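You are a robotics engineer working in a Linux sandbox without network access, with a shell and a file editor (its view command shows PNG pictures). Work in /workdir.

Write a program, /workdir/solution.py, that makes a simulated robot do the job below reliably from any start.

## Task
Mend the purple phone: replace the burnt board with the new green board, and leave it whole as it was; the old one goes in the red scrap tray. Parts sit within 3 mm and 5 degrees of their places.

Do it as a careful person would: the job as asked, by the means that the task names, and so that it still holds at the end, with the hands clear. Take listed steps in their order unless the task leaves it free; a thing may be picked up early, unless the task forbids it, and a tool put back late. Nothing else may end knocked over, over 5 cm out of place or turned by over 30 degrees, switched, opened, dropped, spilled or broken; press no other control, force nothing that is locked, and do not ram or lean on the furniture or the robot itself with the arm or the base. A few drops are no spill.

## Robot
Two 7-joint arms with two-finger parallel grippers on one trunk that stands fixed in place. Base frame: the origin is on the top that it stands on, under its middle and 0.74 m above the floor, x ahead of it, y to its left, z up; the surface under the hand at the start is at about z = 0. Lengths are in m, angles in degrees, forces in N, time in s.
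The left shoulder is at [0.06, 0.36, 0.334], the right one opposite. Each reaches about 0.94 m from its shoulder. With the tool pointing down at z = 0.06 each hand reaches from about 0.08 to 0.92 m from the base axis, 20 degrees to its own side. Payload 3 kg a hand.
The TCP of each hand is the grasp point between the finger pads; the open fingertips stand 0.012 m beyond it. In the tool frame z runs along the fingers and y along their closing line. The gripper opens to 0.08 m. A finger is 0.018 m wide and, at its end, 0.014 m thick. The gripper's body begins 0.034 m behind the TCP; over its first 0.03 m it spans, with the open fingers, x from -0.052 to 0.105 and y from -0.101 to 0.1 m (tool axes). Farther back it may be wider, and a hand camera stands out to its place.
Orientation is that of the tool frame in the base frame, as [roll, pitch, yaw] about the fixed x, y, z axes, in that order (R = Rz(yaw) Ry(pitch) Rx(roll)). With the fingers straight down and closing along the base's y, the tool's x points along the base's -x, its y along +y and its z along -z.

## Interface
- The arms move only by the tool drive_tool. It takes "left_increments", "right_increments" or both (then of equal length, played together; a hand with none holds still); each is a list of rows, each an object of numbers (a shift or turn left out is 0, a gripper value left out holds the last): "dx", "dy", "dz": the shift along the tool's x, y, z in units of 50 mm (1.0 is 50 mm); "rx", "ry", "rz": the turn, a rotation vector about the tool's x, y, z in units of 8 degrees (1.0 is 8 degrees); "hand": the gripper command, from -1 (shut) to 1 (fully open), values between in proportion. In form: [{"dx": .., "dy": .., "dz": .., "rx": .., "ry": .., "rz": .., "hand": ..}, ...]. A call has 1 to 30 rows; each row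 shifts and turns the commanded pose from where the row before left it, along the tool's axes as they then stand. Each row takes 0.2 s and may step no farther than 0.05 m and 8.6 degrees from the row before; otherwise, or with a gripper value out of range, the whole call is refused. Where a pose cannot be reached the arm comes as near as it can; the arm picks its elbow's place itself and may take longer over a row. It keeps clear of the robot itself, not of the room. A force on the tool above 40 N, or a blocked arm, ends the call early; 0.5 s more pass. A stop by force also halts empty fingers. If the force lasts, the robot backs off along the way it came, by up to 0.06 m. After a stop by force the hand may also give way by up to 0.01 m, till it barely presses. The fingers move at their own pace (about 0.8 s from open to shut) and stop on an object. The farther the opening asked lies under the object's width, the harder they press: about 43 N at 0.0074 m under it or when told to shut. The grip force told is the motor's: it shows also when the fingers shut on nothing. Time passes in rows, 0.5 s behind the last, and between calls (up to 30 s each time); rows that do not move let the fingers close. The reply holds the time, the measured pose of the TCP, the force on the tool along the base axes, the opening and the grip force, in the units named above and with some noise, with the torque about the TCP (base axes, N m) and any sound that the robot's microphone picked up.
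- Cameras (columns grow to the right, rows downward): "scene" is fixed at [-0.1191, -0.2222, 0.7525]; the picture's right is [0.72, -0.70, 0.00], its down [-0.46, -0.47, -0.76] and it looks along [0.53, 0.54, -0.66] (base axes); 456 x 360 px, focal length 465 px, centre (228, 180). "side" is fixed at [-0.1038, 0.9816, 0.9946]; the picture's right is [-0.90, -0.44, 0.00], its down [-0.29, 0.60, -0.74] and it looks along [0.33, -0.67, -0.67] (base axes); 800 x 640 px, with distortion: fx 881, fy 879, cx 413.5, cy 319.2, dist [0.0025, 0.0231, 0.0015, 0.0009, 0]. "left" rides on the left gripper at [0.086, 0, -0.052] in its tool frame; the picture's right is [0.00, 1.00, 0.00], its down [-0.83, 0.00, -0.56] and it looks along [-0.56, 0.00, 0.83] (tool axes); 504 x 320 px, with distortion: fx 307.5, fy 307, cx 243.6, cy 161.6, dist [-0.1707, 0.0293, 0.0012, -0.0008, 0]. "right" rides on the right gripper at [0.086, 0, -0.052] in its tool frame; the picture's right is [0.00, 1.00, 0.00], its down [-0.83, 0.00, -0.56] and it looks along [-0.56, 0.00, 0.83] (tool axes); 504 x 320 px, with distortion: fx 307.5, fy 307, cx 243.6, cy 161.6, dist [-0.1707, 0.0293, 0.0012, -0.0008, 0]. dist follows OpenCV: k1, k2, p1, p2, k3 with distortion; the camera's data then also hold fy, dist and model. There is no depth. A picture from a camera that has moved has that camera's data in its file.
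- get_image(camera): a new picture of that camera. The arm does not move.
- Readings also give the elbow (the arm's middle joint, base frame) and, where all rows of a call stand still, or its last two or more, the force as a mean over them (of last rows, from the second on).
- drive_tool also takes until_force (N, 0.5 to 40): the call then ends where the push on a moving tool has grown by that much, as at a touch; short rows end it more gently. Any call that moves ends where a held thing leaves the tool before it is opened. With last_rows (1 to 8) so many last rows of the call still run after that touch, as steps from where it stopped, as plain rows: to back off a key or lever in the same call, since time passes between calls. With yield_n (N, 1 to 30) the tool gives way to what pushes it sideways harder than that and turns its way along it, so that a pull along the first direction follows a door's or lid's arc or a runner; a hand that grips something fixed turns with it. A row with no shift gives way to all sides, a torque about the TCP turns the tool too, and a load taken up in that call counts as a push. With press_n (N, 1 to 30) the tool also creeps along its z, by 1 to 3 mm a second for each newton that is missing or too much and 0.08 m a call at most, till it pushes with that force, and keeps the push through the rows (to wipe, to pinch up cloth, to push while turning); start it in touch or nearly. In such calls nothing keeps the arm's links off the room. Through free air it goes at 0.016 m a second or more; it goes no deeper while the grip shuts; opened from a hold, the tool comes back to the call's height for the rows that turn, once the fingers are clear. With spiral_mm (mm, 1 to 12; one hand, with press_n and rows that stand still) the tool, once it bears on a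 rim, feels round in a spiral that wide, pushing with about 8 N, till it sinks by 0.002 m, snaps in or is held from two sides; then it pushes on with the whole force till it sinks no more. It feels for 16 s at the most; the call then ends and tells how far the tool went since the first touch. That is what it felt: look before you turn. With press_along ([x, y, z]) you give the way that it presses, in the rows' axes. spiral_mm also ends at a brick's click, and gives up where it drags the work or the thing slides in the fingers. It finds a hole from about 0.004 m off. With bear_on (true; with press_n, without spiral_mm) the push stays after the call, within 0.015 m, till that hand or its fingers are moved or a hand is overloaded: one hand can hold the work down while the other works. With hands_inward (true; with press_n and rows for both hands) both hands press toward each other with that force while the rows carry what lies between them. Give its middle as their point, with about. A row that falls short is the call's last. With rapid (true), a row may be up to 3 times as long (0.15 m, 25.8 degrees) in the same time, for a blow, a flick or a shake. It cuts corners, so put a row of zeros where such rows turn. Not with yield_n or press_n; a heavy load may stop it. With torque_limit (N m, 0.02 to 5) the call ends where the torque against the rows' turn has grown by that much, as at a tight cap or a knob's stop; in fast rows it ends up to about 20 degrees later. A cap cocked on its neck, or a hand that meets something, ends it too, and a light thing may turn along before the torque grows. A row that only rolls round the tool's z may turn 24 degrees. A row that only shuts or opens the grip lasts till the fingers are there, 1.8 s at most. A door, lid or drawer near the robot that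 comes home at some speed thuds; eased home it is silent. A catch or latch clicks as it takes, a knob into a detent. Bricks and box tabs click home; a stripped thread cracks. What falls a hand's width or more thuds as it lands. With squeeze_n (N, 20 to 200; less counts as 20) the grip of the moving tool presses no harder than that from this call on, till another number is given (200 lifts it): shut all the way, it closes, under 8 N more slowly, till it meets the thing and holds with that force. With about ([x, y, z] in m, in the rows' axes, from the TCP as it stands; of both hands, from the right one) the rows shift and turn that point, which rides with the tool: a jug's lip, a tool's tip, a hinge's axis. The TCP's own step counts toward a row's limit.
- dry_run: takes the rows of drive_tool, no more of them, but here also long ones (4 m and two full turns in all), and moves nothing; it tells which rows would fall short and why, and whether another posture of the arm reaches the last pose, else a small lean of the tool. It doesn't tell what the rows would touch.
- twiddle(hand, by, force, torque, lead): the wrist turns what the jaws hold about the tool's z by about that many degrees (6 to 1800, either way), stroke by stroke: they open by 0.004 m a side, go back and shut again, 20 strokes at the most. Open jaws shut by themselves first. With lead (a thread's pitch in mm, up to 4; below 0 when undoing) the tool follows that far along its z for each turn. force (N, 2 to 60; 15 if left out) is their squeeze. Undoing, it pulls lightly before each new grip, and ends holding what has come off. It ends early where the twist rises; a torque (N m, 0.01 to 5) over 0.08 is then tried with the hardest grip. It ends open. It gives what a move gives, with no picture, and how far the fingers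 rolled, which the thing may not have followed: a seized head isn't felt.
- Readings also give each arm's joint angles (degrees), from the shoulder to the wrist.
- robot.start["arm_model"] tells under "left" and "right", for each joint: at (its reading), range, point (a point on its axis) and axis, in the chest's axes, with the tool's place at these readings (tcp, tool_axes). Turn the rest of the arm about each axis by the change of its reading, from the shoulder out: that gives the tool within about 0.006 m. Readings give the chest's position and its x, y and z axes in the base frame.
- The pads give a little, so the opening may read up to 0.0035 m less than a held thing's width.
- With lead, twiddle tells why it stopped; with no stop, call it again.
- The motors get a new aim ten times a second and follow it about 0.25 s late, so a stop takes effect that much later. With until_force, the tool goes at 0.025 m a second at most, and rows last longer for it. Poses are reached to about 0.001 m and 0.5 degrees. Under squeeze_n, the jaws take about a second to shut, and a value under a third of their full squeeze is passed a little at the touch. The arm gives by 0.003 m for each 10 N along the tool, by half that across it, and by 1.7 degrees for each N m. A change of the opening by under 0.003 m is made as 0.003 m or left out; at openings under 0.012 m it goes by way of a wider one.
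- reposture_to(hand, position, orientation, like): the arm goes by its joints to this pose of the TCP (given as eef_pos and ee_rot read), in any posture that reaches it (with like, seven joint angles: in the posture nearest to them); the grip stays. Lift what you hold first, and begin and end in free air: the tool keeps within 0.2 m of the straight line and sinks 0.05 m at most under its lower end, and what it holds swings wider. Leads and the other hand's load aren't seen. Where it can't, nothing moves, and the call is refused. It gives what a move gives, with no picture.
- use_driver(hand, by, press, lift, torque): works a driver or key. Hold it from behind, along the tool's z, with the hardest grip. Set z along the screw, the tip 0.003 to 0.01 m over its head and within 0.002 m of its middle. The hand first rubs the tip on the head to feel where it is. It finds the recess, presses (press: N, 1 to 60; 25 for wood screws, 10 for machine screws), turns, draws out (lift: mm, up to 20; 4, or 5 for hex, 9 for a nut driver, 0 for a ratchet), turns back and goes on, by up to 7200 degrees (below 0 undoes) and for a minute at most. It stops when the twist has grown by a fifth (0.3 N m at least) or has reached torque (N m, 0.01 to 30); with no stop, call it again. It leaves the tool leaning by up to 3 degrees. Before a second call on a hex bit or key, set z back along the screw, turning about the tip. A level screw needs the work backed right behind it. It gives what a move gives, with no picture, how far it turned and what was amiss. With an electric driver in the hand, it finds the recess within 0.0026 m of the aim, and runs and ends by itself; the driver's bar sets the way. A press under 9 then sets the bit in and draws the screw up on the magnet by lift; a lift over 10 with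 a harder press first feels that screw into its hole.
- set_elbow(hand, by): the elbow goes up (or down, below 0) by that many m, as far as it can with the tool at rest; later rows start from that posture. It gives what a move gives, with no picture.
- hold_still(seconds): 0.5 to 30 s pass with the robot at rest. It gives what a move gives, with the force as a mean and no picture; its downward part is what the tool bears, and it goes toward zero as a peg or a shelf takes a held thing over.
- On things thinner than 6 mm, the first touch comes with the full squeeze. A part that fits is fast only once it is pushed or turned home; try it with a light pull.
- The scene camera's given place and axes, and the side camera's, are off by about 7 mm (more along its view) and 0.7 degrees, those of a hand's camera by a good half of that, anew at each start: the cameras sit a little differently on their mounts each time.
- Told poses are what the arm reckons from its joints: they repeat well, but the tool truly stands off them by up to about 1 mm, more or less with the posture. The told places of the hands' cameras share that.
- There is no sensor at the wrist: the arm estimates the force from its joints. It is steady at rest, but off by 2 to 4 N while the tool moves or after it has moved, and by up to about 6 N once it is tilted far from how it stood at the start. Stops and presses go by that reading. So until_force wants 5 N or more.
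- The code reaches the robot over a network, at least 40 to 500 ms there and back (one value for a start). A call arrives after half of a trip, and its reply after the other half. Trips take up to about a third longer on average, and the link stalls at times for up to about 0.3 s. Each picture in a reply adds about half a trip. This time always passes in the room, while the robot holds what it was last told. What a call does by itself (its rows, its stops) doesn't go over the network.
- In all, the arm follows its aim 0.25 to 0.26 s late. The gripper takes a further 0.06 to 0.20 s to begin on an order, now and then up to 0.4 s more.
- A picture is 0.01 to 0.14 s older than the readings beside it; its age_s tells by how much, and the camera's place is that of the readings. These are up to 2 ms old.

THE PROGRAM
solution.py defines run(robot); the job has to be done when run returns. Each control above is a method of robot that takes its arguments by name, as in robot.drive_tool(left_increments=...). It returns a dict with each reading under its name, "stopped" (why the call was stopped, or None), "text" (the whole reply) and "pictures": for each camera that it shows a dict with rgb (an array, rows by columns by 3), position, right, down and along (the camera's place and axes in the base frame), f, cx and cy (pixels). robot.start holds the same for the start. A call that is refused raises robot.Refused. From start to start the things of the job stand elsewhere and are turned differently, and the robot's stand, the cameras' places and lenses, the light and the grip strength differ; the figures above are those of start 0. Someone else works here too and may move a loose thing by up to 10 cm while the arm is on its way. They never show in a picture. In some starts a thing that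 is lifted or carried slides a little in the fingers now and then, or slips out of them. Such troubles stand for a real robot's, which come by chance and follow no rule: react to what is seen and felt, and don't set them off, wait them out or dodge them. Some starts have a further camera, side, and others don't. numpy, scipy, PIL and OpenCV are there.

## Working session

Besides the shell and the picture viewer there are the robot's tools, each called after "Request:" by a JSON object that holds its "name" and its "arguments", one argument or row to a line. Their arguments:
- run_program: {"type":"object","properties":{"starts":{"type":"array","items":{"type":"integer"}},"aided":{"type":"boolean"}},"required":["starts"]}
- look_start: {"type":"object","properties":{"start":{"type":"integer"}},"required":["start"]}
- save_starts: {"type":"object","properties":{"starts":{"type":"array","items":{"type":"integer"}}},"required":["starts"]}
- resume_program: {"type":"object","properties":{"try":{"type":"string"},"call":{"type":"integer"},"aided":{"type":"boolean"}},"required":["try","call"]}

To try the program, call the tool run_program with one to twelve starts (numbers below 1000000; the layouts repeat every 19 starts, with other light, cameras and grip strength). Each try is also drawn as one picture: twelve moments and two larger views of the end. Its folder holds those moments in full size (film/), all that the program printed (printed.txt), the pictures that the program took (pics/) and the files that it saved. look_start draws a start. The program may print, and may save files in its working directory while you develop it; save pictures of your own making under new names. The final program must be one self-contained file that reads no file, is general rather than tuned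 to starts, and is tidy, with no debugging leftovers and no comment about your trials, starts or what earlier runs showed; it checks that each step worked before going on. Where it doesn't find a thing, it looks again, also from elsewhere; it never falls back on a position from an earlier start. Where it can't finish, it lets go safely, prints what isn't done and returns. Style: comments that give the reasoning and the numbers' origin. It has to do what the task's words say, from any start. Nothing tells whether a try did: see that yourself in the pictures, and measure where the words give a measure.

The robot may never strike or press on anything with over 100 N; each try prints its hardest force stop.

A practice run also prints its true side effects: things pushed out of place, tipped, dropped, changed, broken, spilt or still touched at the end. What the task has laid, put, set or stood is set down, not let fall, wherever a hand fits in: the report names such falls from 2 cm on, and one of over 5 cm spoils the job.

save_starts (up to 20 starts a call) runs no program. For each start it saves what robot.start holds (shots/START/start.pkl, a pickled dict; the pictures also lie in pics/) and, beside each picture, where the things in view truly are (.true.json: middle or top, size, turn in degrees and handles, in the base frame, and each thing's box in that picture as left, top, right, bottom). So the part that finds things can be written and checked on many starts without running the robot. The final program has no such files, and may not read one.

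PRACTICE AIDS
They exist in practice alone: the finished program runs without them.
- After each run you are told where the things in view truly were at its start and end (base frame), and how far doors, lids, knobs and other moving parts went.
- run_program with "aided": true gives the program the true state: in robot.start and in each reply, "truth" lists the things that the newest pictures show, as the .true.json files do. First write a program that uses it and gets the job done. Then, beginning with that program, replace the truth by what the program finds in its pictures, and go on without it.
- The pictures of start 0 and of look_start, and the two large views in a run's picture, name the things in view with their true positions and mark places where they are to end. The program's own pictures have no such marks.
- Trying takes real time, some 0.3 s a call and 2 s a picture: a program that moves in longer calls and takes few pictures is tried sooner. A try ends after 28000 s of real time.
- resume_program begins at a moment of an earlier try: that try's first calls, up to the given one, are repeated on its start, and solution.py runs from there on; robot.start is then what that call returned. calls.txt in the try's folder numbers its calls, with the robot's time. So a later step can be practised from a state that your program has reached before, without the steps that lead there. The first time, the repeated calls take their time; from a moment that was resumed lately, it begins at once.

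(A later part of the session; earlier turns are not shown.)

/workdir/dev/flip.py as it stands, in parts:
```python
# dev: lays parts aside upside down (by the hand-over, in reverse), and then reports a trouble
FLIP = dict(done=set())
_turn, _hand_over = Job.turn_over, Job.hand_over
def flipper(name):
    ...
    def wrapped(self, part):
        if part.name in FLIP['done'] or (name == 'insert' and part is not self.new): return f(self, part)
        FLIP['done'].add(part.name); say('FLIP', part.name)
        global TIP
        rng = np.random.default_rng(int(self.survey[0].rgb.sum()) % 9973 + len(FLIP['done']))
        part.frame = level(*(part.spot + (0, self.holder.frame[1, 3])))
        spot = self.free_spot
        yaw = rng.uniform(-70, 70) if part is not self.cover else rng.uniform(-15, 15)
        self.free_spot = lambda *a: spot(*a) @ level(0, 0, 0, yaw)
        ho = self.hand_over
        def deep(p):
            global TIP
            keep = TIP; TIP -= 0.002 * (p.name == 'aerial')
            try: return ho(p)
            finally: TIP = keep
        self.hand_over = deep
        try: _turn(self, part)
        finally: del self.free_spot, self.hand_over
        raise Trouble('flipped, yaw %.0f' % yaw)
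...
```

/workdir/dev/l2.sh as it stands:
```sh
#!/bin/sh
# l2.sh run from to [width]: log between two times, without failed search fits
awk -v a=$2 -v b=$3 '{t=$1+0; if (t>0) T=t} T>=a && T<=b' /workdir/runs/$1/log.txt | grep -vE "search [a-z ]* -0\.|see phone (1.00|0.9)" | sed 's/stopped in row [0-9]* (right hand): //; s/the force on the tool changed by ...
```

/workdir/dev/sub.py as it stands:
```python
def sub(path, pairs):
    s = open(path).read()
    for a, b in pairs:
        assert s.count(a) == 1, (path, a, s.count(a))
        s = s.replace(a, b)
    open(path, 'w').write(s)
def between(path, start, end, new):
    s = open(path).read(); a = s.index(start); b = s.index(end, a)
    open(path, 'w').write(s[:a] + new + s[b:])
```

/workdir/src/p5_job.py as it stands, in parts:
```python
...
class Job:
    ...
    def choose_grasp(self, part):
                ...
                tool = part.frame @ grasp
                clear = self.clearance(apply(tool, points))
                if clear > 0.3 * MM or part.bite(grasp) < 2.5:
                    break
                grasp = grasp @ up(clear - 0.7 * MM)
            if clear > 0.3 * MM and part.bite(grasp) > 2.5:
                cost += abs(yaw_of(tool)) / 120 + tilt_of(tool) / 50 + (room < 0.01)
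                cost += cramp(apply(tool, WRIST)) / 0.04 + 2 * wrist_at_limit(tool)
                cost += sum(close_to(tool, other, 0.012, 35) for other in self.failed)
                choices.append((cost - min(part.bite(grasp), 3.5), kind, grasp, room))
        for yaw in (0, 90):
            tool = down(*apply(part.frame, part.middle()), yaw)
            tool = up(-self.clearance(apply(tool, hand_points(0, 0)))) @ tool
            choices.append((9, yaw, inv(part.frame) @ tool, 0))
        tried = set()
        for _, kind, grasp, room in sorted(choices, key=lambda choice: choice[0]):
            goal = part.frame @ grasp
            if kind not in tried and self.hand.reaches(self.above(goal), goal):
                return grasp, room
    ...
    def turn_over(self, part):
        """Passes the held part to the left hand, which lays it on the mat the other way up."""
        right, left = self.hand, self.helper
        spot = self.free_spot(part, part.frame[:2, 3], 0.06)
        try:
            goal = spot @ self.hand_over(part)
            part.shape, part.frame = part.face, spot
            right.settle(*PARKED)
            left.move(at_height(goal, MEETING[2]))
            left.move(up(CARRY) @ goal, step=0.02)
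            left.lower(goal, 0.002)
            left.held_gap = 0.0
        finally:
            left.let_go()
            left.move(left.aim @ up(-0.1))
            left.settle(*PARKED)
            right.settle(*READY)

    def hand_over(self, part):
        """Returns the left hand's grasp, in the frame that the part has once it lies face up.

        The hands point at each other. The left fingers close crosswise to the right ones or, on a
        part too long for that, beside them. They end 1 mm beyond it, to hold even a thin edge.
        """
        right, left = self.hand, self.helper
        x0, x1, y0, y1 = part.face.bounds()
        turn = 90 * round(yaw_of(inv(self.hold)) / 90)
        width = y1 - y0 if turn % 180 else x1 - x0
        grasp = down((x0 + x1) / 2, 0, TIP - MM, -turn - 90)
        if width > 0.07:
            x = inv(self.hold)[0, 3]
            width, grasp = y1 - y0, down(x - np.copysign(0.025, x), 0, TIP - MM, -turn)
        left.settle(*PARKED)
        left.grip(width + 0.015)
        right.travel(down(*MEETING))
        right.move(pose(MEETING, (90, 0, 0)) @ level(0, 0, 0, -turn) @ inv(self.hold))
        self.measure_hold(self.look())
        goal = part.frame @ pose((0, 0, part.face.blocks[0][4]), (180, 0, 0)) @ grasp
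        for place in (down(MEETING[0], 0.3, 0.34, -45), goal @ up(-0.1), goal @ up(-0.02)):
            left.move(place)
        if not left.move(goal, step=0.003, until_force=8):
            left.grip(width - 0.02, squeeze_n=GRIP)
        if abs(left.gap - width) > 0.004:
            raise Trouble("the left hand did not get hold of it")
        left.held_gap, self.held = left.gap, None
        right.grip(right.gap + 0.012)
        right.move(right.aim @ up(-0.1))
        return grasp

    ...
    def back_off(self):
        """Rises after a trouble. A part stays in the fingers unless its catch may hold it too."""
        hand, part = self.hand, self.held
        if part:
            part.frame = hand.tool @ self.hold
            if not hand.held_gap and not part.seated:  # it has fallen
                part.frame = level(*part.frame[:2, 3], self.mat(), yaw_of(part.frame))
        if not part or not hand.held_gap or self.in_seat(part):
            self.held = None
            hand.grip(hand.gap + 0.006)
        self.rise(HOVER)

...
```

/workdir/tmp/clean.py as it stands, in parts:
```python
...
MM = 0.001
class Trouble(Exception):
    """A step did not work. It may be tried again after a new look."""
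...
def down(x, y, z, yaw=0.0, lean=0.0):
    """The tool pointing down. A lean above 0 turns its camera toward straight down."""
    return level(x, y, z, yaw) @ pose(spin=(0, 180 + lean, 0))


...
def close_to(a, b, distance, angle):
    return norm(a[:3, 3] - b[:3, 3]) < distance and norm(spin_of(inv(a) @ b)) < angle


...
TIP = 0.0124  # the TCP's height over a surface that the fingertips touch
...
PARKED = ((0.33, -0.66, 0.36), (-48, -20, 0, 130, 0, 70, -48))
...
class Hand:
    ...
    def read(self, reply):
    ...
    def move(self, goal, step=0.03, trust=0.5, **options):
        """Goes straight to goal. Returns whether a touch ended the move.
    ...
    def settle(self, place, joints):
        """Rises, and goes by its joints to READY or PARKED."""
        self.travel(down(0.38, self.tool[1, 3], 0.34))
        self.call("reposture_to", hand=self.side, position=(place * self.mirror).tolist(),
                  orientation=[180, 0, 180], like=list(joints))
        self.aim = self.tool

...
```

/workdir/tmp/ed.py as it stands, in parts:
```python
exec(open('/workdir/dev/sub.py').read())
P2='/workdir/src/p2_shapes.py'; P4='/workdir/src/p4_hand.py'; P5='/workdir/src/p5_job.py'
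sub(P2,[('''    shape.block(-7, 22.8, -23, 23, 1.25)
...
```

View /workdir/tmp/a.png

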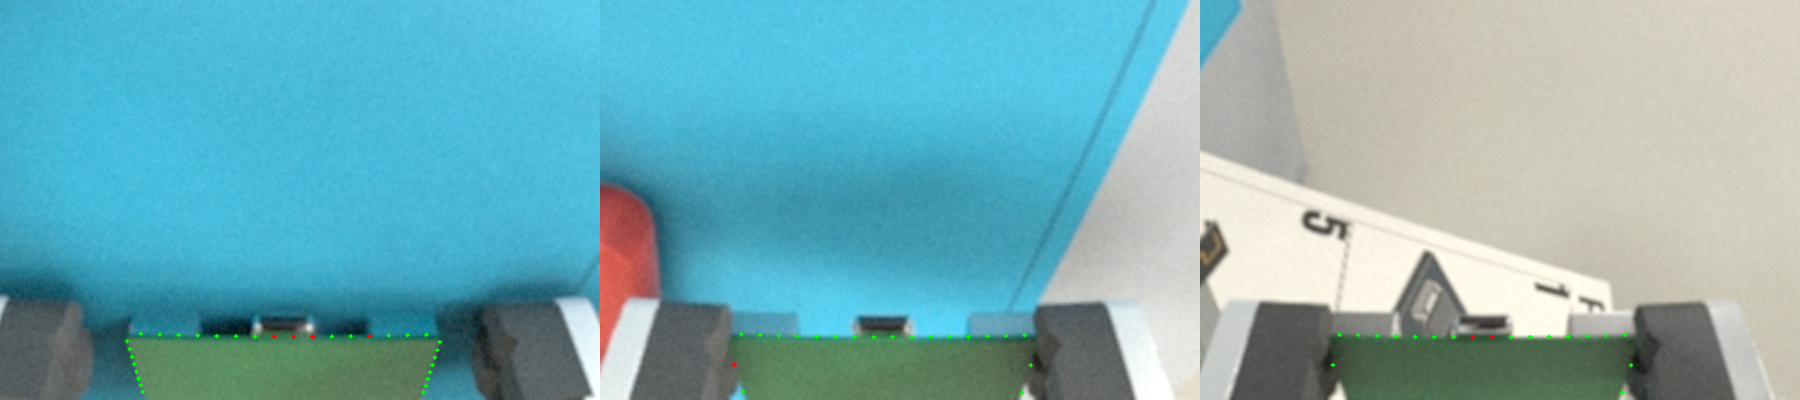

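```bash
cd /workdir; cat > tmp/edit.py <<'E'
exec(open('/workdir/dev/sub.py').read())
sub('/workdir/src/p5_job.py', [
('''            right.settle(*PARKED)
            left.move(at_height''','''            right.settle(*PARKED)
            left.held_gap = left.gap
            left.move(at_height'''),
('''        left.held_gap, self.held = left.gap, None
''','''        self.held = None
'''),
('They end 1 mm beyond it, to hold even a thin edge.','They end 3 mm beyond it, to hold even a thin edge.'),
('''        width = y1 - y0 if turn % 180 else x1 - x0
        grasp = down((x0 + x1) / 2, 0, TIP - MM, -turn - 90)
        if width > 0.07:
            x = inv(self.hold)[0, 3]
            width, grasp = y1 - y0, down(x - np.copysign(0.025, x), 0, TIP - MM, -turn)
''','''        width, x, yaw = y1 - y0 if turn % 180 else x1 - x0, (x0 + x1) / 2, -turn - 90
        if width > 0.07:
            taken = inv(self.hold)[0, 3]
            width, x, yaw = y1 - y0, taken - np.copysign(0.025, taken), -turn
        grasp = down(x, 0, TIP - 0.003, yaw)
'''),
('''                cost += sum(close_to(tool, other, 0.012, 35) for other in self.failed)
''','''                cost += sum(close_to(tool, other, 0.012, 35) for other in self.failed)
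                cost -= 0.5 * close_to(tool, self.hand.tool, 0.07, 8)  # no dithering between two
'''),
('''            raise Trouble("the left hand did not get hold of it")''','''            raise Trouble(f"the left fingers closed to {left.gap / MM:.0f} mm")'''),
])
E
python tmp/edit.py; sed -i "s/TIP -= 0.002 \* (p.name == 'aerial')/TIP -= 0/; s/if part.name in FLIP\['done'\] or/if part.name in FLIP['done'] or part.name not in WHICH or/" dev/flip.py; sed -i "s/^FLIP = dict(done=set())/FLIP = dict(done=set()); WHICH = ('battery', 'speaker', 'new board', 'burnt board')/" dev/flip.py; dev/build.sh dev/flip.py
```

```text
1523 tmp/clean.py
```

Request:
{"name": "run_program", "arguments": {
  "starts": [10,2,16,13],
  "aided": true
}}

```text
start 10: the program ran to its end; ended at 1249 s after 712 calls; force stops 0; side effects: none; picture: runs/050_start10/film.png
truly, at the start (base frame, m): new green board middle [0.223, 0.186, 0.016], turned -122.0 degrees; purple back cover middle [0.325, 0.05, 0.035], turned -90.0 degrees; scrap top [0.38, 0.205, 0.004], turned -90.0 degrees; leaflet middle [0.578, -0.042, 0.133], turned -80.0 degrees; red scrap tray middle [0.38, 0.205, 0.01], turned -90.0 degrees; clamped phone middle [0.329, 0.05, 0.019], turned -90.0 degrees; green battery cell middle [0.362, -0.355, 0.013], turned -90.0 degrees; port board rest middle [0.221, 0.187, 0.007], turned -122.0 degrees; green battery cell middle [0.324, -0.355, 0.013], turned -90.0 degrees
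truly, at the end (base frame, m): new green board middle [0.28, 0.049, 0.034], turned -89.0 degrees; purple back cover middle [0.324, 0.049, 0.035], turned -90.0 degrees; burnt board middle [0.381, 0.206, 0.007], turned 90.0 degrees; scrap top [0.38, 0.205, 0.004], turned -90.0 degrees; clamped phone middle [0.328, 0.049, 0.019], turned -90.0 degrees; red scrap tray middle [0.38, 0.205, 0.01], turned -90.0 degrees; port board rest middle [0.221, 0.187, 0.007], turned -122.0 degrees; leaflet middle [0.578, -0.042, 0.133], turned -80.0 degrees; green battery cell middle [0.324, -0.355, 0.013], turned -90.0 degrees; green battery cell middle [0.286, -0.355, 0.013], turned -90.0 degrees; green battery cell middle [0.362, -0.355, 0.013], turned -90.0 degrees; white cell rest middle [0.305, -0.355, 0.003], turned -90.0 degrees; green battery cell middle [0.248, -0.355, 0.013], turned -90.0 degrees
217 s: battery: flipped, yaw -1
455 s: speaker: flipped, yaw -35
649 s: burnt board: it left the fingers
911 s: new board: flipped, yaw -25
1243 s: OK

start 2: the program ran to its end; ended at 1040 s after 697 calls; force stops 0; side effects: none; picture: runs/050_start2/film.png
truly, at the start (base frame, m): new green board middle [0.246, 0.309, 0.016], turned -95.0 degrees; purple back cover middle [0.325, 0.15, 0.035], turned -90.0 degrees; scrap top [0.38, 0.305, 0.004], turned -90.0 degrees; leaflet middle [0.591, 0.198, 0.133], turned -95.0 degrees; clamped phone middle [0.329, 0.15, 0.019], turned -90.0 degrees; red scrap tray middle [0.38, 0.305, 0.01], turned -90.0 degrees; green battery cell middle [0.362, -0.255, 0.013], turned -90.0 degrees; port board rest middle [0.243, 0.309, 0.007], turned -95.0 degrees; green battery cell middle [0.324, -0.255, 0.013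], turned -90.0 degrees; white cell rest middle [0.305, -0.255, 0.003], turned -90.0 degrees; green battery cell middle [0.286, -0.255, 0.013], turned -90.0 degrees
truly, at the end (base frame, m): new green board middle [0.279, 0.147, 0.034], turned -89.0 degrees; purple back cover middle [0.323, 0.148, 0.035], turned -89.0 degrees; burnt board middle [0.379, 0.306, 0.007], turned -90.0 degrees; scrap top [0.38, 0.306, 0.004], turned -90.0 degrees; clamped phone middle [0.327, 0.148, 0.019], turned -89.0 degrees; red scrap tray middle [0.38, 0.306, 0.01], turned -90.0 degrees; port board rest middle [0.243, 0.309, 0.007], turned -95.0 degrees; leaflet middle [0.591, 0.198, 0.133], turned -95.0 degrees; green battery cell middle [0.324, -0.255, 0.013], turned -90.0 degrees; green battery cell middle [0.286, -0.255, 0.013], turned -90.0 degrees; green battery cell middle [0.362, -0.255, 0.013], turned -90.0 degrees; white cell rest middle [0.305, -0.255, 0.003], turned -90.0 degrees; green battery cell middle [0.248, -0.255, 0.013], turned -90.0 degrees
157 s: battery: flipped, yaw 35
361 s: speaker: flipped, yaw -3
407 s: speaker: the fingers closed to 28 mm
617 s: burnt board: flipped, yaw -55
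749 s: new board: it left the fingers
1036 s: OK

start 16: the program ran to its end; ended at 900 s after 465 calls; force stops 0; side effects: none; picture: runs/050_start16/film.png
truly, at the start (base frame, m): new green board middle [0.166, 0.218, 0.016], turned -89.0 degrees; purple back cover middle [0.275, 0.1, 0.035], turned -90.0 degrees; scrap top [0.33, 0.255, 0.004], turned -90.0 degrees; leaflet middle [0.568, 0.176, 0.133], turned -91.0 degrees; clamped phone middle [0.279, 0.1, 0.019], turned -90.0 degrees; red scrap tray middle [0.33, 0.255, 0.01], turned -90.0 degrees
truly, at the end (base frame, m): 
201 s: battery: flipped, yaw 36
423 s: speaker: flipped, yaw 31
457 s: speaker: the fingers closed to 28 mm
645 s: speaker: the fingers did not get round it
788 s: speaker: the fingers did not get round it
884 s: Stopped: the speaker was not found. Not done: take off the speaker; scrap the burnt board;

start 13: the program ran to its end; ended at 1036 s after 683 calls; force stops 0; side effects: none; picture: runs/050_start13/film.png
truly, at the start (base frame, m): new green board middle [0.209, 0.169, 0.016], turned -110.0 degrees; purple back cover middle [0.325, 0.05, 0.035], turned -90.0 degrees; scrap top [0.38, 0.205, 0.004], turned -90.0 degrees; leaflet middle [0.579, -0.024, 0.133], turned -92.0 degrees; red scrap tray middle [0.38, 0.205, 0.01], turned -90.0 degrees; clamped phone middle [0.329, 0.05, 0.019], turned -90.0 degrees
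truly, at the end (base frame, m): new green board middle [0.28, 0.048, 0.034], turned -90.0 degrees; purple back cover middle [0.324, 0.049, 0.035], turned -90.0 degrees; burnt board middle [0.379, 0.207, 0.007], turned 90.0 degrees; scrap top [0.38, 0.206, 0.004], turned -90.0 degrees; clamped phone middle [0.328, 0.049, 0.019], turned -90.0 degrees; red scrap tray middle [0.38, 0.206, 0.01], turned -90.0 degrees; port board rest middle [0.207, 0.169, 0.007], turned -110.0 degrees; leaflet middle [0.579, -0.024, 0.133], turned -92.0 degrees; green battery cell middle [0.324, -0.355, 0.013], turned -90.0 degrees; green battery cell middle [0.286, -0.355, 0.013], turned -90.0 degrees; green battery cell middle [0.362, -0.355, 0.013], turned -90.0 degrees; white cell rest middle [0.305, -0.355, 0.003], turned -90.0 degrees; green battery cell middle [0.248, -0.355, 0.013], turned -90.0 degrees
155 s: battery: flipped, yaw 40
368 s: speaker: flipped, yaw 0
619 s: burnt board: flipped, yaw -66
749 s: new board: flipped, yaw 54
1032 s: OK
```

```bash
cd /workdir; dev/l2.sh 050_start16 423 660 200 | grep -vE "see speaker 0.00|phone" | head -24; echo; dev/l2.sh 050_start2 361 420 200 | grep -vE "see speaker 0.00|phone" | head -12; echo;  dev/l2.sh 050_start10 610 670 200 | grep -vE " 0.00|phone" | head -12; echo;  dev/l2.sh 050_start2 715 790 200 | grep -vE " 0.00|phone" | head -12
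```

```text
 424.5 HUNT speaker
 431.6 #45 hunt/search search speaker(U) 0.82 [268.2 -18.6 0.0 yaw 30.7 tilt 0.0]
 431.6 TAKE speaker
 448.4 #47 see speaker(U) 1.00 [268.2 -19.2 -0.0 yaw 30.4 tilt 0.0]
 455.1 #48 see speaker(U) -0.09 [266.4 -22.2 -0.0 yaw 30.4 tilt 0.0] d 
speaker: the fingers closed to 28 mm; trying again
 459.7 HUNT speaker
 466.0 #49 hunt/search search speaker(U) -0.61 [205.2 91.3 34.1 yaw 0.8 tilt 0.0] d 
 480.3 #51 hunt/search search speaker(U) -0.52 [172.9 -12.5 0.1 yaw 28.8 tilt 0.0] d 
 495.1 #53 hunt/search search speaker(U) -0.52 [208.2 98.4 34.0 yaw 0.0 tilt 0.0] d 
 511.3 #55 hunt/search search speaker(U) -0.65 [492.6 -30.4 0.2 yaw 86.0 tilt 0.0] d 
 526.9 #57 hunt/search search speaker(U) -0.55 [383.8 0.5 13.3 yaw -89.8 tilt 0.0] d 
 545.7 #59 hunt/search search speaker(U) -0.39 [289.3 -330.3 0.2 yaw -34.9 tilt 0.0] d 
 562.2 #61 hunt/search see speaker 0.68 [327.1 -291.4 11.8 yaw 0.9 tilt 49.6]
 562.2 #61 hunt/search search speaker(U) -0.54 [325.4 -297.9 0.1 yaw -0.5 tilt 0.0] d 
 579.0 #63 hunt/search search speaker(U) -0.57 [208.9 103.1 34.2 yaw 0.0 tilt 0.0] d 
 593.7 #65 hunt/search search speaker(U) -0.53 [479.4 320.8 0.0 yaw -1.0 tilt 0.0] d 
 593.7 dry: right hand would fall short: row 2 (row 2: the arm would meet the other arm; short by 0.01 m and 2.0 degrees; no clear posture reaches the last pose from here; it does with the tool turned
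 593.7 dry: right hand would fall short: row 2 (row 2: the arm is stretched; short by 0.03 m and 6.0 degrees; no clear posture reaches the last pose from here; it does with the tool turned by [30.0, 0
 593.7 TAKE speaker
 593.7 dry: right hand would fall short: row 1, 2, 3 (row 1: the arm would meet the robot's body; short by 0.023 m and 1.0 degrees; another posture of the arm reaches the last pose)
 593.7 dry: right hand would fall short: row 5 (row 5: the arm would meet the robot's body; short by 0.005 m and 1.0 degrees; another posture of the arm reaches the last pose)
 593.7 dry: right hand would fall short: row 5, 6, 7 (row 5: the arm would meet the robot's body; short by 0.056 m and 9.0 degrees; no clear posture reaches the last pose from here; it does with the t
 593.7 grasp [12.2 -1.3 15.8] turn -4 rel tilt 50 tool [323.1 -291.2 31.5 yaw -0.0 tilt 0.0] room 0 bite 0.0

 362.1 HUNT speaker
 368.1 #39 hunt/search see speaker 0.71 [352.5 27.9 8.5 yaw 0.0 tilt 67.7]
 368.1 #39 hunt/search search speaker(U) -0.63 [251.4 140.9 33.8 yaw 0.9 tilt 0.0] d 
 383.2 #41 hunt/search search speaker(U) 0.82 [269.0 30.1 -0.3 yaw -3.0 tilt 0.0]
 383.2 TAKE speaker
 399.0 #43 see speaker(U) 1.00 [269.4 30.2 -0.3 yaw -3.1 tilt 0.0]
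 405.4 #44 see speaker(U) -0.23 [273.9 31.5 -0.3 yaw -4.1 tilt 0.0] d T ([0.216, 0.028, 0.002], 179.0, 180)
speaker: the fingers closed to 28 mm; trying again
 410.2 HUNT speaker
 415.2 #45 hunt/search search speaker(U) 0.82 [215.6 28.0 -0.5 yaw -0.8 tilt 0.0] T ([0.216, 0.028, 0.002], 179.0, 180)
 415.2 TAKE speaker

 610.2 stop: touch [274.1 -69.7 12.8 yaw -0.3 tilt 0.3] F [ 0.9 1.2 -0.1] gap 0.0474
 610.2 release at [274.1 -69.7 12.8 yaw -0.3 tilt 0.3] part-seat [ -10.7 -118.6 -32.6 0.2 0.1 0.1] hold [-0.2 -0. 0. 0.1 0.1 -0.4]
 614.5 TAKE burnt board
 628.6 heard: pop -> open 5
 629.6 #62 take see burnt board 0.71 [274.4 48.7 42.0 yaw -0.0 tilt 0.1] T ([0.281, 0.049, 0.045], 0.0, 1)
 629.6 gap 44.8 hold [-0.5 0. 0.5 0. -0.1 -0.1] F [-0.8 0.9 -0.9]
 629.6 FLIP burnt board
 629.6 TURN_OVER burnt board
 637.8 heard: thud -> open 5
 637.8 stop: the held thing left the tool; the commanded pose is now the [359.8 9.2 190.2 yaw -0.0 tilt 0.1] F [ 0.1 0.6 -1.8] gap 0.0263
burnt board: it left the fingers; trying again
 650.1 HUNT burnt board

 734.7 stop: stopped in row 7 (left hand): the held thing left the tool; the commanded pose is now the [238.2 -38.2 61.5 yaw -24.0 tilt 0.2] F [ 1.4 -1.3 0.4] gap 0.0115
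new board: it left the fingers; trying again
 750.4 HUNT new board
 757.5 TAKE new board
 785.1 #78 take see new board(U) 0.92 [247.5 -10.6 44.6 yaw 66.1 tilt 0.3] T ([0.252, -0.001, 0.046], 246.0, 180)
 785.1 gap 45.1 hold [ 2. -0. -0.8 -0. 0.3 0.2] F [ 0.3 -0.4 -0.9]
 785.1 TURN_OVER new board
```

```bash
cd /workdir; ls; wc -l src/*.py; cat dev/build.sh; cat src/p1_frames.py src/p2_shapes.py
```

```text
__pycache__
dev
pics
runs
shots
solution.py
src
start0
tmp
   84 src/p1_frames.py
  222 src/p2_shapes.py
  319 src/p3_vision.py
  193 src/p4_hand.py
  703 src/p5_job.py
 1521 total
#!/bin/sh
cd /workdir
python - <<'PY'
import re,glob
s='\n\n\n'.join(open(f).read().strip('\n') for f in sorted(glob.glob('/workdir/src/p*.py')))+'\n'
open('/workdir/tmp/clean.py','w').write(s)
PY
if [ "$1" = clean ]; then cp tmp/clean.py solution.py; else cat tmp/clean.py dev/dbg.py $1 > solution.py; fi
python -m py_compile solution.py && wc -l tmp/clean.py
"""Mend the purple phone: swap its burnt port board for the new green one.

The right hand takes off the cover, the aerial, the battery and the speaker and lays them on the
mat, puts the burnt board in the scrap tray, and then snaps in the new board and the four parts in
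reverse order. Everything is found with the right hand's camera, by fitting the things' edges.

Frames are 4 x 4 matrices in m. Drawings of things are in mm. Angles are in degrees.
"""
import itertools
import re
from functools import partial

import cv2
import numpy as np
from numpy.linalg import inv, norm
from scipy.spatial.transform import Rotation

MM = 0.001


class Trouble(Exception):
    """A step did not work. It may be tried again after a new look."""


class Stuck(Exception):
    """The job cannot be finished."""


# ---------------------------------------------------------------------------------------- frames

def pose(shift=(0, 0, 0), spin=(0, 0, 0)):
    frame = np.eye(4)
    frame[:3, :3] = Rotation.from_rotvec(spin, degrees=True).as_matrix()
    frame[:3, 3] = shift
    return frame


def level(x, y, z=0.0, yaw=0.0):
    return pose((x, y, z), (0, 0, yaw))


def up(height):
    return level(0, 0, height)


def down(x, y, z, yaw=0.0, lean=0.0):
    """The tool pointing down. A lean above 0 turns its camera toward straight down."""
    return level(x, y, z, yaw) @ pose(spin=(0, 180 + lean, 0))


def nudge(change):
    """A frame from three shifts in mm and three turns in degrees."""
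    return pose(np.asarray(change[:3]) * MM, change[3:])


def at_height(frame, z):
    return up(z - frame[2, 3]) @ frame


def apply(frame, points):
    return points @ frame[:3, :3].T + frame[:3, 3]


def spin_of(frame):
    return Rotation.from_matrix(frame[:3, :3]).as_rotvec(degrees=True)


def yaw_of(frame):
    """Taken from the y axis, which a thing shares with the tool that holds it."""
    return np.degrees(np.arctan2(-frame[0, 1], frame[1, 1]))


def tilt_of(frame):
    return np.degrees(np.arccos(min(abs(frame[2, 2]), 1.0)))


def wrap(angle):
    return (angle + 180) % 360 - 180


def close_to(a, b, distance, angle):
    return norm(a[:3, 3] - b[:3, 3]) < distance and norm(spin_of(inv(a) @ b)) < angle


# -------------------------------------------------------------------------------------- drawings

# Typical colours in the hand camera. Only differences between them are used, so the light's
# brightness and cast hardly matter.
COLOURS = dict(blue=(25, 110, 150), black=(20, 20, 20), dark=(50, 50, 55), grey=(100, 100, 105),
               silver=(160, 160, 160), white=(190, 190, 190), purple=(80, 40, 120),
               gold=(150, 110, 35), green=(30, 105, 50), brown=(70, 45, 25), red=(150, 30, 25))


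class Shape:
    """A thing drawn from above: coloured patches to find it by, and edge points to measure it by.

    Edges run anticlockwise round their inside. Each point has a tangent, the step in colour from
    inside to outside (none for an outline, which may stand before anything), and a drop: where a
    side wall faces the camera, the outline is the wall's foot, that much lower.
    """

    def __init__(self, top=0.0, slack=1, fair=0.6, turn=180):
        self.top = top * MM  # the height at which the patches are sought
        self.slack = slack  # the pixels by which an edge may miss and still agree
        self.fair = fair  # the share of edges that must agree where the thing is expected
        self.turn = turn  # how far it is sought turned either way: 90 if both ends look alike
        self.patches = []
        self.edges = np.zeros((0, 10))
        self.blocks = []  # what the fingers must keep off; a part is gripped by its first block
        self.underside = None  # for a part, the drawing of it lying upside down

    def block(self, x0, x1, y0, y1, top):
        self.blocks.append(np.multiply((x0, x1, y0, y1, top), MM))

    def patch(self, x0, x1, y0, y1, colour):
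        self.patches.append((x0 * MM, x1 * MM, y0 * MM, y1 * MM, COLOURS[colour]))

    def point(self, place, tangent, colours, drop=0.0):
        step = np.zeros(3)
        if colours:
            inside, outside = colours.split()
            step = np.subtract(COLOURS[outside], COLOURS[inside])
            step = step / norm(step)
        row = np.r_[np.multiply(place, MM), tangent, step, drop * MM]
        self.edges = np.vstack([self.edges, row])

    def line(self, a, b, count, colours=None, drop=0.0):
        run = np.subtract(b, a)
        for share in (np.arange(count) + 0.5) / count:
            self.point(a + share * run, run / norm(run), colours, drop)

    def box(self, x0, x1, y0, y1, z, sides, colours=None, drop=0.0, corner=1.0):
        """sides gives the number of points on the near, left, far and right side."""
        ends = (((x0, y1 - corner), (x0, y0 + corner)), ((x1 - corner, y1), (x0 + corner, y1)),
                ((x1, y0 + corner), (x1, y1 - corner)), ((x0 + corner, y0), (x1 - corner, y0)))
        for (a, b), count in zip(ends, sides):
            self.line((*a, z), (*b, z), count, colours, drop)

    def arc(self, x, y, radius, z, angles, colours):
        for a in np.radians(angles):
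            self.point((x + radius * np.cos(a), y + radius * np.sin(a), z),
                       (-np.sin(a), np.cos(a), 0), colours)

    def bounds(self):
        """x0, x1, y0, y1 of the whole thing, in m."""
        sides = np.array([patch[:4] for patch in self.patches])
        return sides[:, 0].min(), sides[:, 1].max(), sides[:, 2].min(), sides[:, 3].max()


# All dimensions below were measured in close pictures of the calibrated hand camera. A drawing's
# x runs along the phone toward its lens, its y to the left and its z up from the thing's underside.

def draw_fingers(gap):
    """In the tool frame: the pads' tips, and the seams between the pads and their white backs."""
    shape, half = Shape(), gap / 2 / MM
    shape.line((9, half + 7.5, 9.5), (9, half + 2, 9.5), 5, "black silver")
    shape.line((9, -half - 2, 9.5), (9, -half - 7.5, 9.5), 5, "black silver")
    shape.line((9, half + 9.15, -2), (9, half + 9.15, 8), 8, "black white")
    shape.line((9, -half - 9.15, 8), (9, -half - 9.15, -2), 8, "black white")
    return shape


def draw_holder():
    """The holder's base and near jaw, which stay in view while the hand works on the phone.

    The base's near edge is left out: its glossy wall mirrors the mat.
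    """
    shape = Shape(top=14, slack=1.5, turn=90)  # the jaw's edges are rounded
    shape.patch(-85, 85, -60, 60, "dark")
    shape.patch(-75, -63, -24, 24, "silver")
    shape.patch(63, 75, -24, 24, "silver")
    shape.box(-85, 85, -59.7, 59.7, 13.85, (0, 24, 0, 24), "dark blue", drop=13, corner=6)
    shape.box(-74.2, -63.8, -23.65, 23.65, 29.55, (16, 5, 16, 5), "silver dark")
    shape.block(-85, 85, -60, 60, 14)
    shape.block(-75, 93, -24, 24, 30)  # the jaws and their screw
    shape.block(-63, 63, -28, 28, 31)  # the open phone
    shape.block(26, 63, -26, 26, 38)  # its main board and lens
    return shape


def draw_rest():
    """The block on which the new board is laid out, in that board's frame lowered to the mat."""
    shape = Shape()
    shape.block(-21, 31, -32, 32, 13)
    return shape


def draw_tray():
    shape = Shape(top=16, slack=2, fair=0.5, turn=90)  # rounded, and partly behind a held board
    shape.patch(-42.5, 42.5, -55, 55, "red")
    shape.box(-42.3, 42.3, -54.8, 54.8, 19.3, (16, 12, 16, 12), "red blue", drop=16, corner=12)
    shape.block(-43, 43, -55, 55, 4)
    for side in (1, -1):
        shape.block(41 * side - 2, 41 * side + 2, -55, 55, 20)
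        shape.block(-43, 43, 53 * side - 2, 53 * side + 2, 20)
    return shape


def draw_underside(x0, x1, y1, top, colour, floor=None):
    """Any part's underside is a plain oblong. floor is its height where it is not at the top."""
    shape = Shape(top=top, slack=1.5, turn=90)  # its edges are rounded
    shape.block(x0, x1, -y1, y1, top)
    shape.patch(x0, x1, -y1, y1, colour)
    shape.box(x0, x1, -y1, y1, floor or top, (16, 0, 16, 0), corner=4)
    shape.box(x0, x1, -y1, y1, top, (0, 12, 0, 12), corner=(x1 - x0) / 10)
    return shape


def draw_cover():
    """Its ends mirror their surroundings, so the lens and the grille stand in for them."""
    shape = Shape(top=10.2, fair=0.75)  # its long sides alone would agree by 0.62
    shape.block(-63, 63, -29, 29, 10.2)
    shape.patch(-63, 63, -29, 29, "purple")
    shape.patch(42, 56, -2.5, 23.5, "black")
    shape.box(-63, 63, -29, 29, 9.15, (0, 30, 0, 30), drop=7.7, corner=9)
    shape.box(41.8, 56.05, -2.45, 23.4, 10.25, (6, 4, 6, 4), "black purple", corner=2.5)
    for hole in range(-4, 5):
        shape.arc(-52.1, 2.53 * hole, 0.58, 10.25, (0, 90, 180, 270), "black purple")
    shape.underside = draw_underside(-62.2, 62.2, 28.2, 9.2, "purple")  # its rim
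    return shape


def draw_phone():
    """The whole phone in its holder, where the cover's underside lies 30 mm up."""
    shape, cover = draw_holder(), draw_cover()
    cover.edges[:, 2] += 30 * MM
    shape.top, shape.slack, shape.turn = 30 * MM, 1, 180
    shape.patches += cover.patches
    shape.edges = np.vstack([shape.edges, cover.edges])
    return shape


def draw_aerial():
    shape = Shape(top=7.5)
    shape.block(-11, 11, -26.5, 26.5, 7.5)
    shape.patch(-11, 11, -26.5, 26.5, "black")
    shape.box(-10.5, 11, -26.3, 26.3, 7.5, (12, 0, 12, 0), drop=1, corner=3)
    for x, y0, y1, count in ((3.6, 11, 22, 6), (-3.15, 4.3, 10, 4), (4.8, -22, -5.6, 9)):
        shape.patch(x - 0.8, x + 0.8, y0, y1, "gold")
        shape.box(x - 0.8, x + 0.8, y0, y1, 7.5, (count, 0, count, 0), "gold dark")
    for y, x0, x1, count in ((22.2, -6.5, 3.4, 6), (10.45, -2.6, 3.6, 3), (-22.1, -6.5, 4.6, 6)):
        shape.patch(x0, x1, y - 0.8, y + 0.8, "gold")
        shape.box(x0, x1, y - 0.8, y + 0.8, 7.5, (0, count, 0, count), "gold dark")
    shape.underside = draw_underside(-11, 11, 26.5, 7.5, "black", floor=1.2)  # it is a bridge
    return shape


def draw_battery():
    shape = Shape(top=6.2)
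    shape.block(-30.3, 30.8, -22, 22, 6.2)
    shape.patch(-30.3, 25.4, -22, 22, "silver")
    shape.patch(25.4, 30.8, -22, 22, "gold")
    shape.patch(-25, -18, -13, 13, "grey")
    shape.box(-30.25, 25.4, -21.9, 21.9, 6.2, (0, 18, 0, 18), "silver dark")
    shape.box(-30.25, 25.4, -21.9, 21.9, 6.2, (14, 0, 0, 0), drop=5.2)
    shape.line((-30.25, 21, 6.2), (-30.25, -21, 6.2), 14, "silver dark")
    shape.line((25.4, 21, 6.2), (25.4, -21, 6.2), 12, "gold silver")
    shape.line((30.85, -21, 6.2), (30.85, 21, 6.2), 8, drop=5.2)
    shape.line((-17.9, -12, 6.2), (-17.9, 12, 6.2), 12, "dark white")  # the bar code's edge
    shape.underside = draw_underside(-30.3, 30.8, 22, 6.2, "silver")
    return shape


def draw_speaker():
    shape = Shape(top=5.3, turn=90)
    shape.block(-4.6, 4.5, -24, 24, 5.3)
    shape.patch(-4.6, 4.5, -24, 24, "silver")
    shape.patch(-3.2, 3, -9, 9, "dark")
    shape.box(-4.65, 4.45, -24, 24, 5.3, (14, 0, 14, 0), drop=4.4)
    shape.box(-3.23, 3.03, -6.6, 6.6, 5.3, (8, 0, 8, 0), "dark silver", corner=0)
    for side in (1, -1):
        shape.arc(-0.1, 6.6 * side, 3.13, 5.3, side * np.arange(30, 151, 30), "dark silver")
        shape.arc(-0.1, 18.4 * side, 1.8, 5.3, np.arange(0, 360, 45), "dark silver")
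    shape.underside = draw_underside(-4.6, 4.5, 24, 5.3, "silver")
    return shape


def draw_board(plate, blocks, port):
    """Both boards have one outline and differ in colour. The origin lies between the blocks."""
    shape = Shape(top=3)
    shape.block(-6, 2.3, -23, 23, 5.7)  # its two blocks as one
    shape.block(-7, 22.8, -23, 23, 1.25)
    shape.block(-8.5, -1.3, -4.2, 4.2, 4.25)  # the port
    shape.patch(-7, 12.3, -23, 23, plate)
    shape.patch(12.3, 22.8, -7, 7, "gold")
    shape.patch(-8.5, -1.3, -4.2, 4.2, port)
    shape.box(12.3, 22.8, -7, 7, 1, (0, 4, 6, 4))  # the flat cable
    shape.line((12.3, 6, 1.2), (12.3, -6, 1.2), 6, "gold " + plate)
    shape.line((18.7, 4.5, 1.1), (18.7, -4.5, 1.1), 5, "white dark")  # its bright pad
    shape.box(-8.5, -1.25, -4.2, 4.2, 4.25, (0, 3, 4, 3), port + " " + plate, drop=1.5)
    for y0, y1, inner in ((13, 23, (0, 0, 5, 5)), (-23, -13, (0, 5, 5, 0))):
        shape.patch(-6, 2.3, y0, y1, blocks)
        shape.box(-5.5, 2.3, y0, y1, 5.7, inner, blocks + " " + plate)
    for y0, y1 in ((7, 23), (-23, -7)):
        shape.box(-7.1, 12.3, y0, y1, 1.25, (5, 0, 5, 0), drop=0.85)

    under = shape.underside = Shape(top=5.7)  # it then rests on its blocks
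    under.block(-7, 12.3, -23, 23, 5.7)
    under.block(-8.5, 22.8, -7, 7, 5.7)
    under.patch(-7, 12.3, -23, 23, plate)
    under.patch(12.3, 22.8, -7, 7, "gold")
    under.box(-7.1, 12.3, -23, 23, 5.7, (16, 8, 16, 8))
    under.box(12.3, 22.8, -7, 7, 5.7, (0, 6, 8, 6), "gold blue")
    return shape
```

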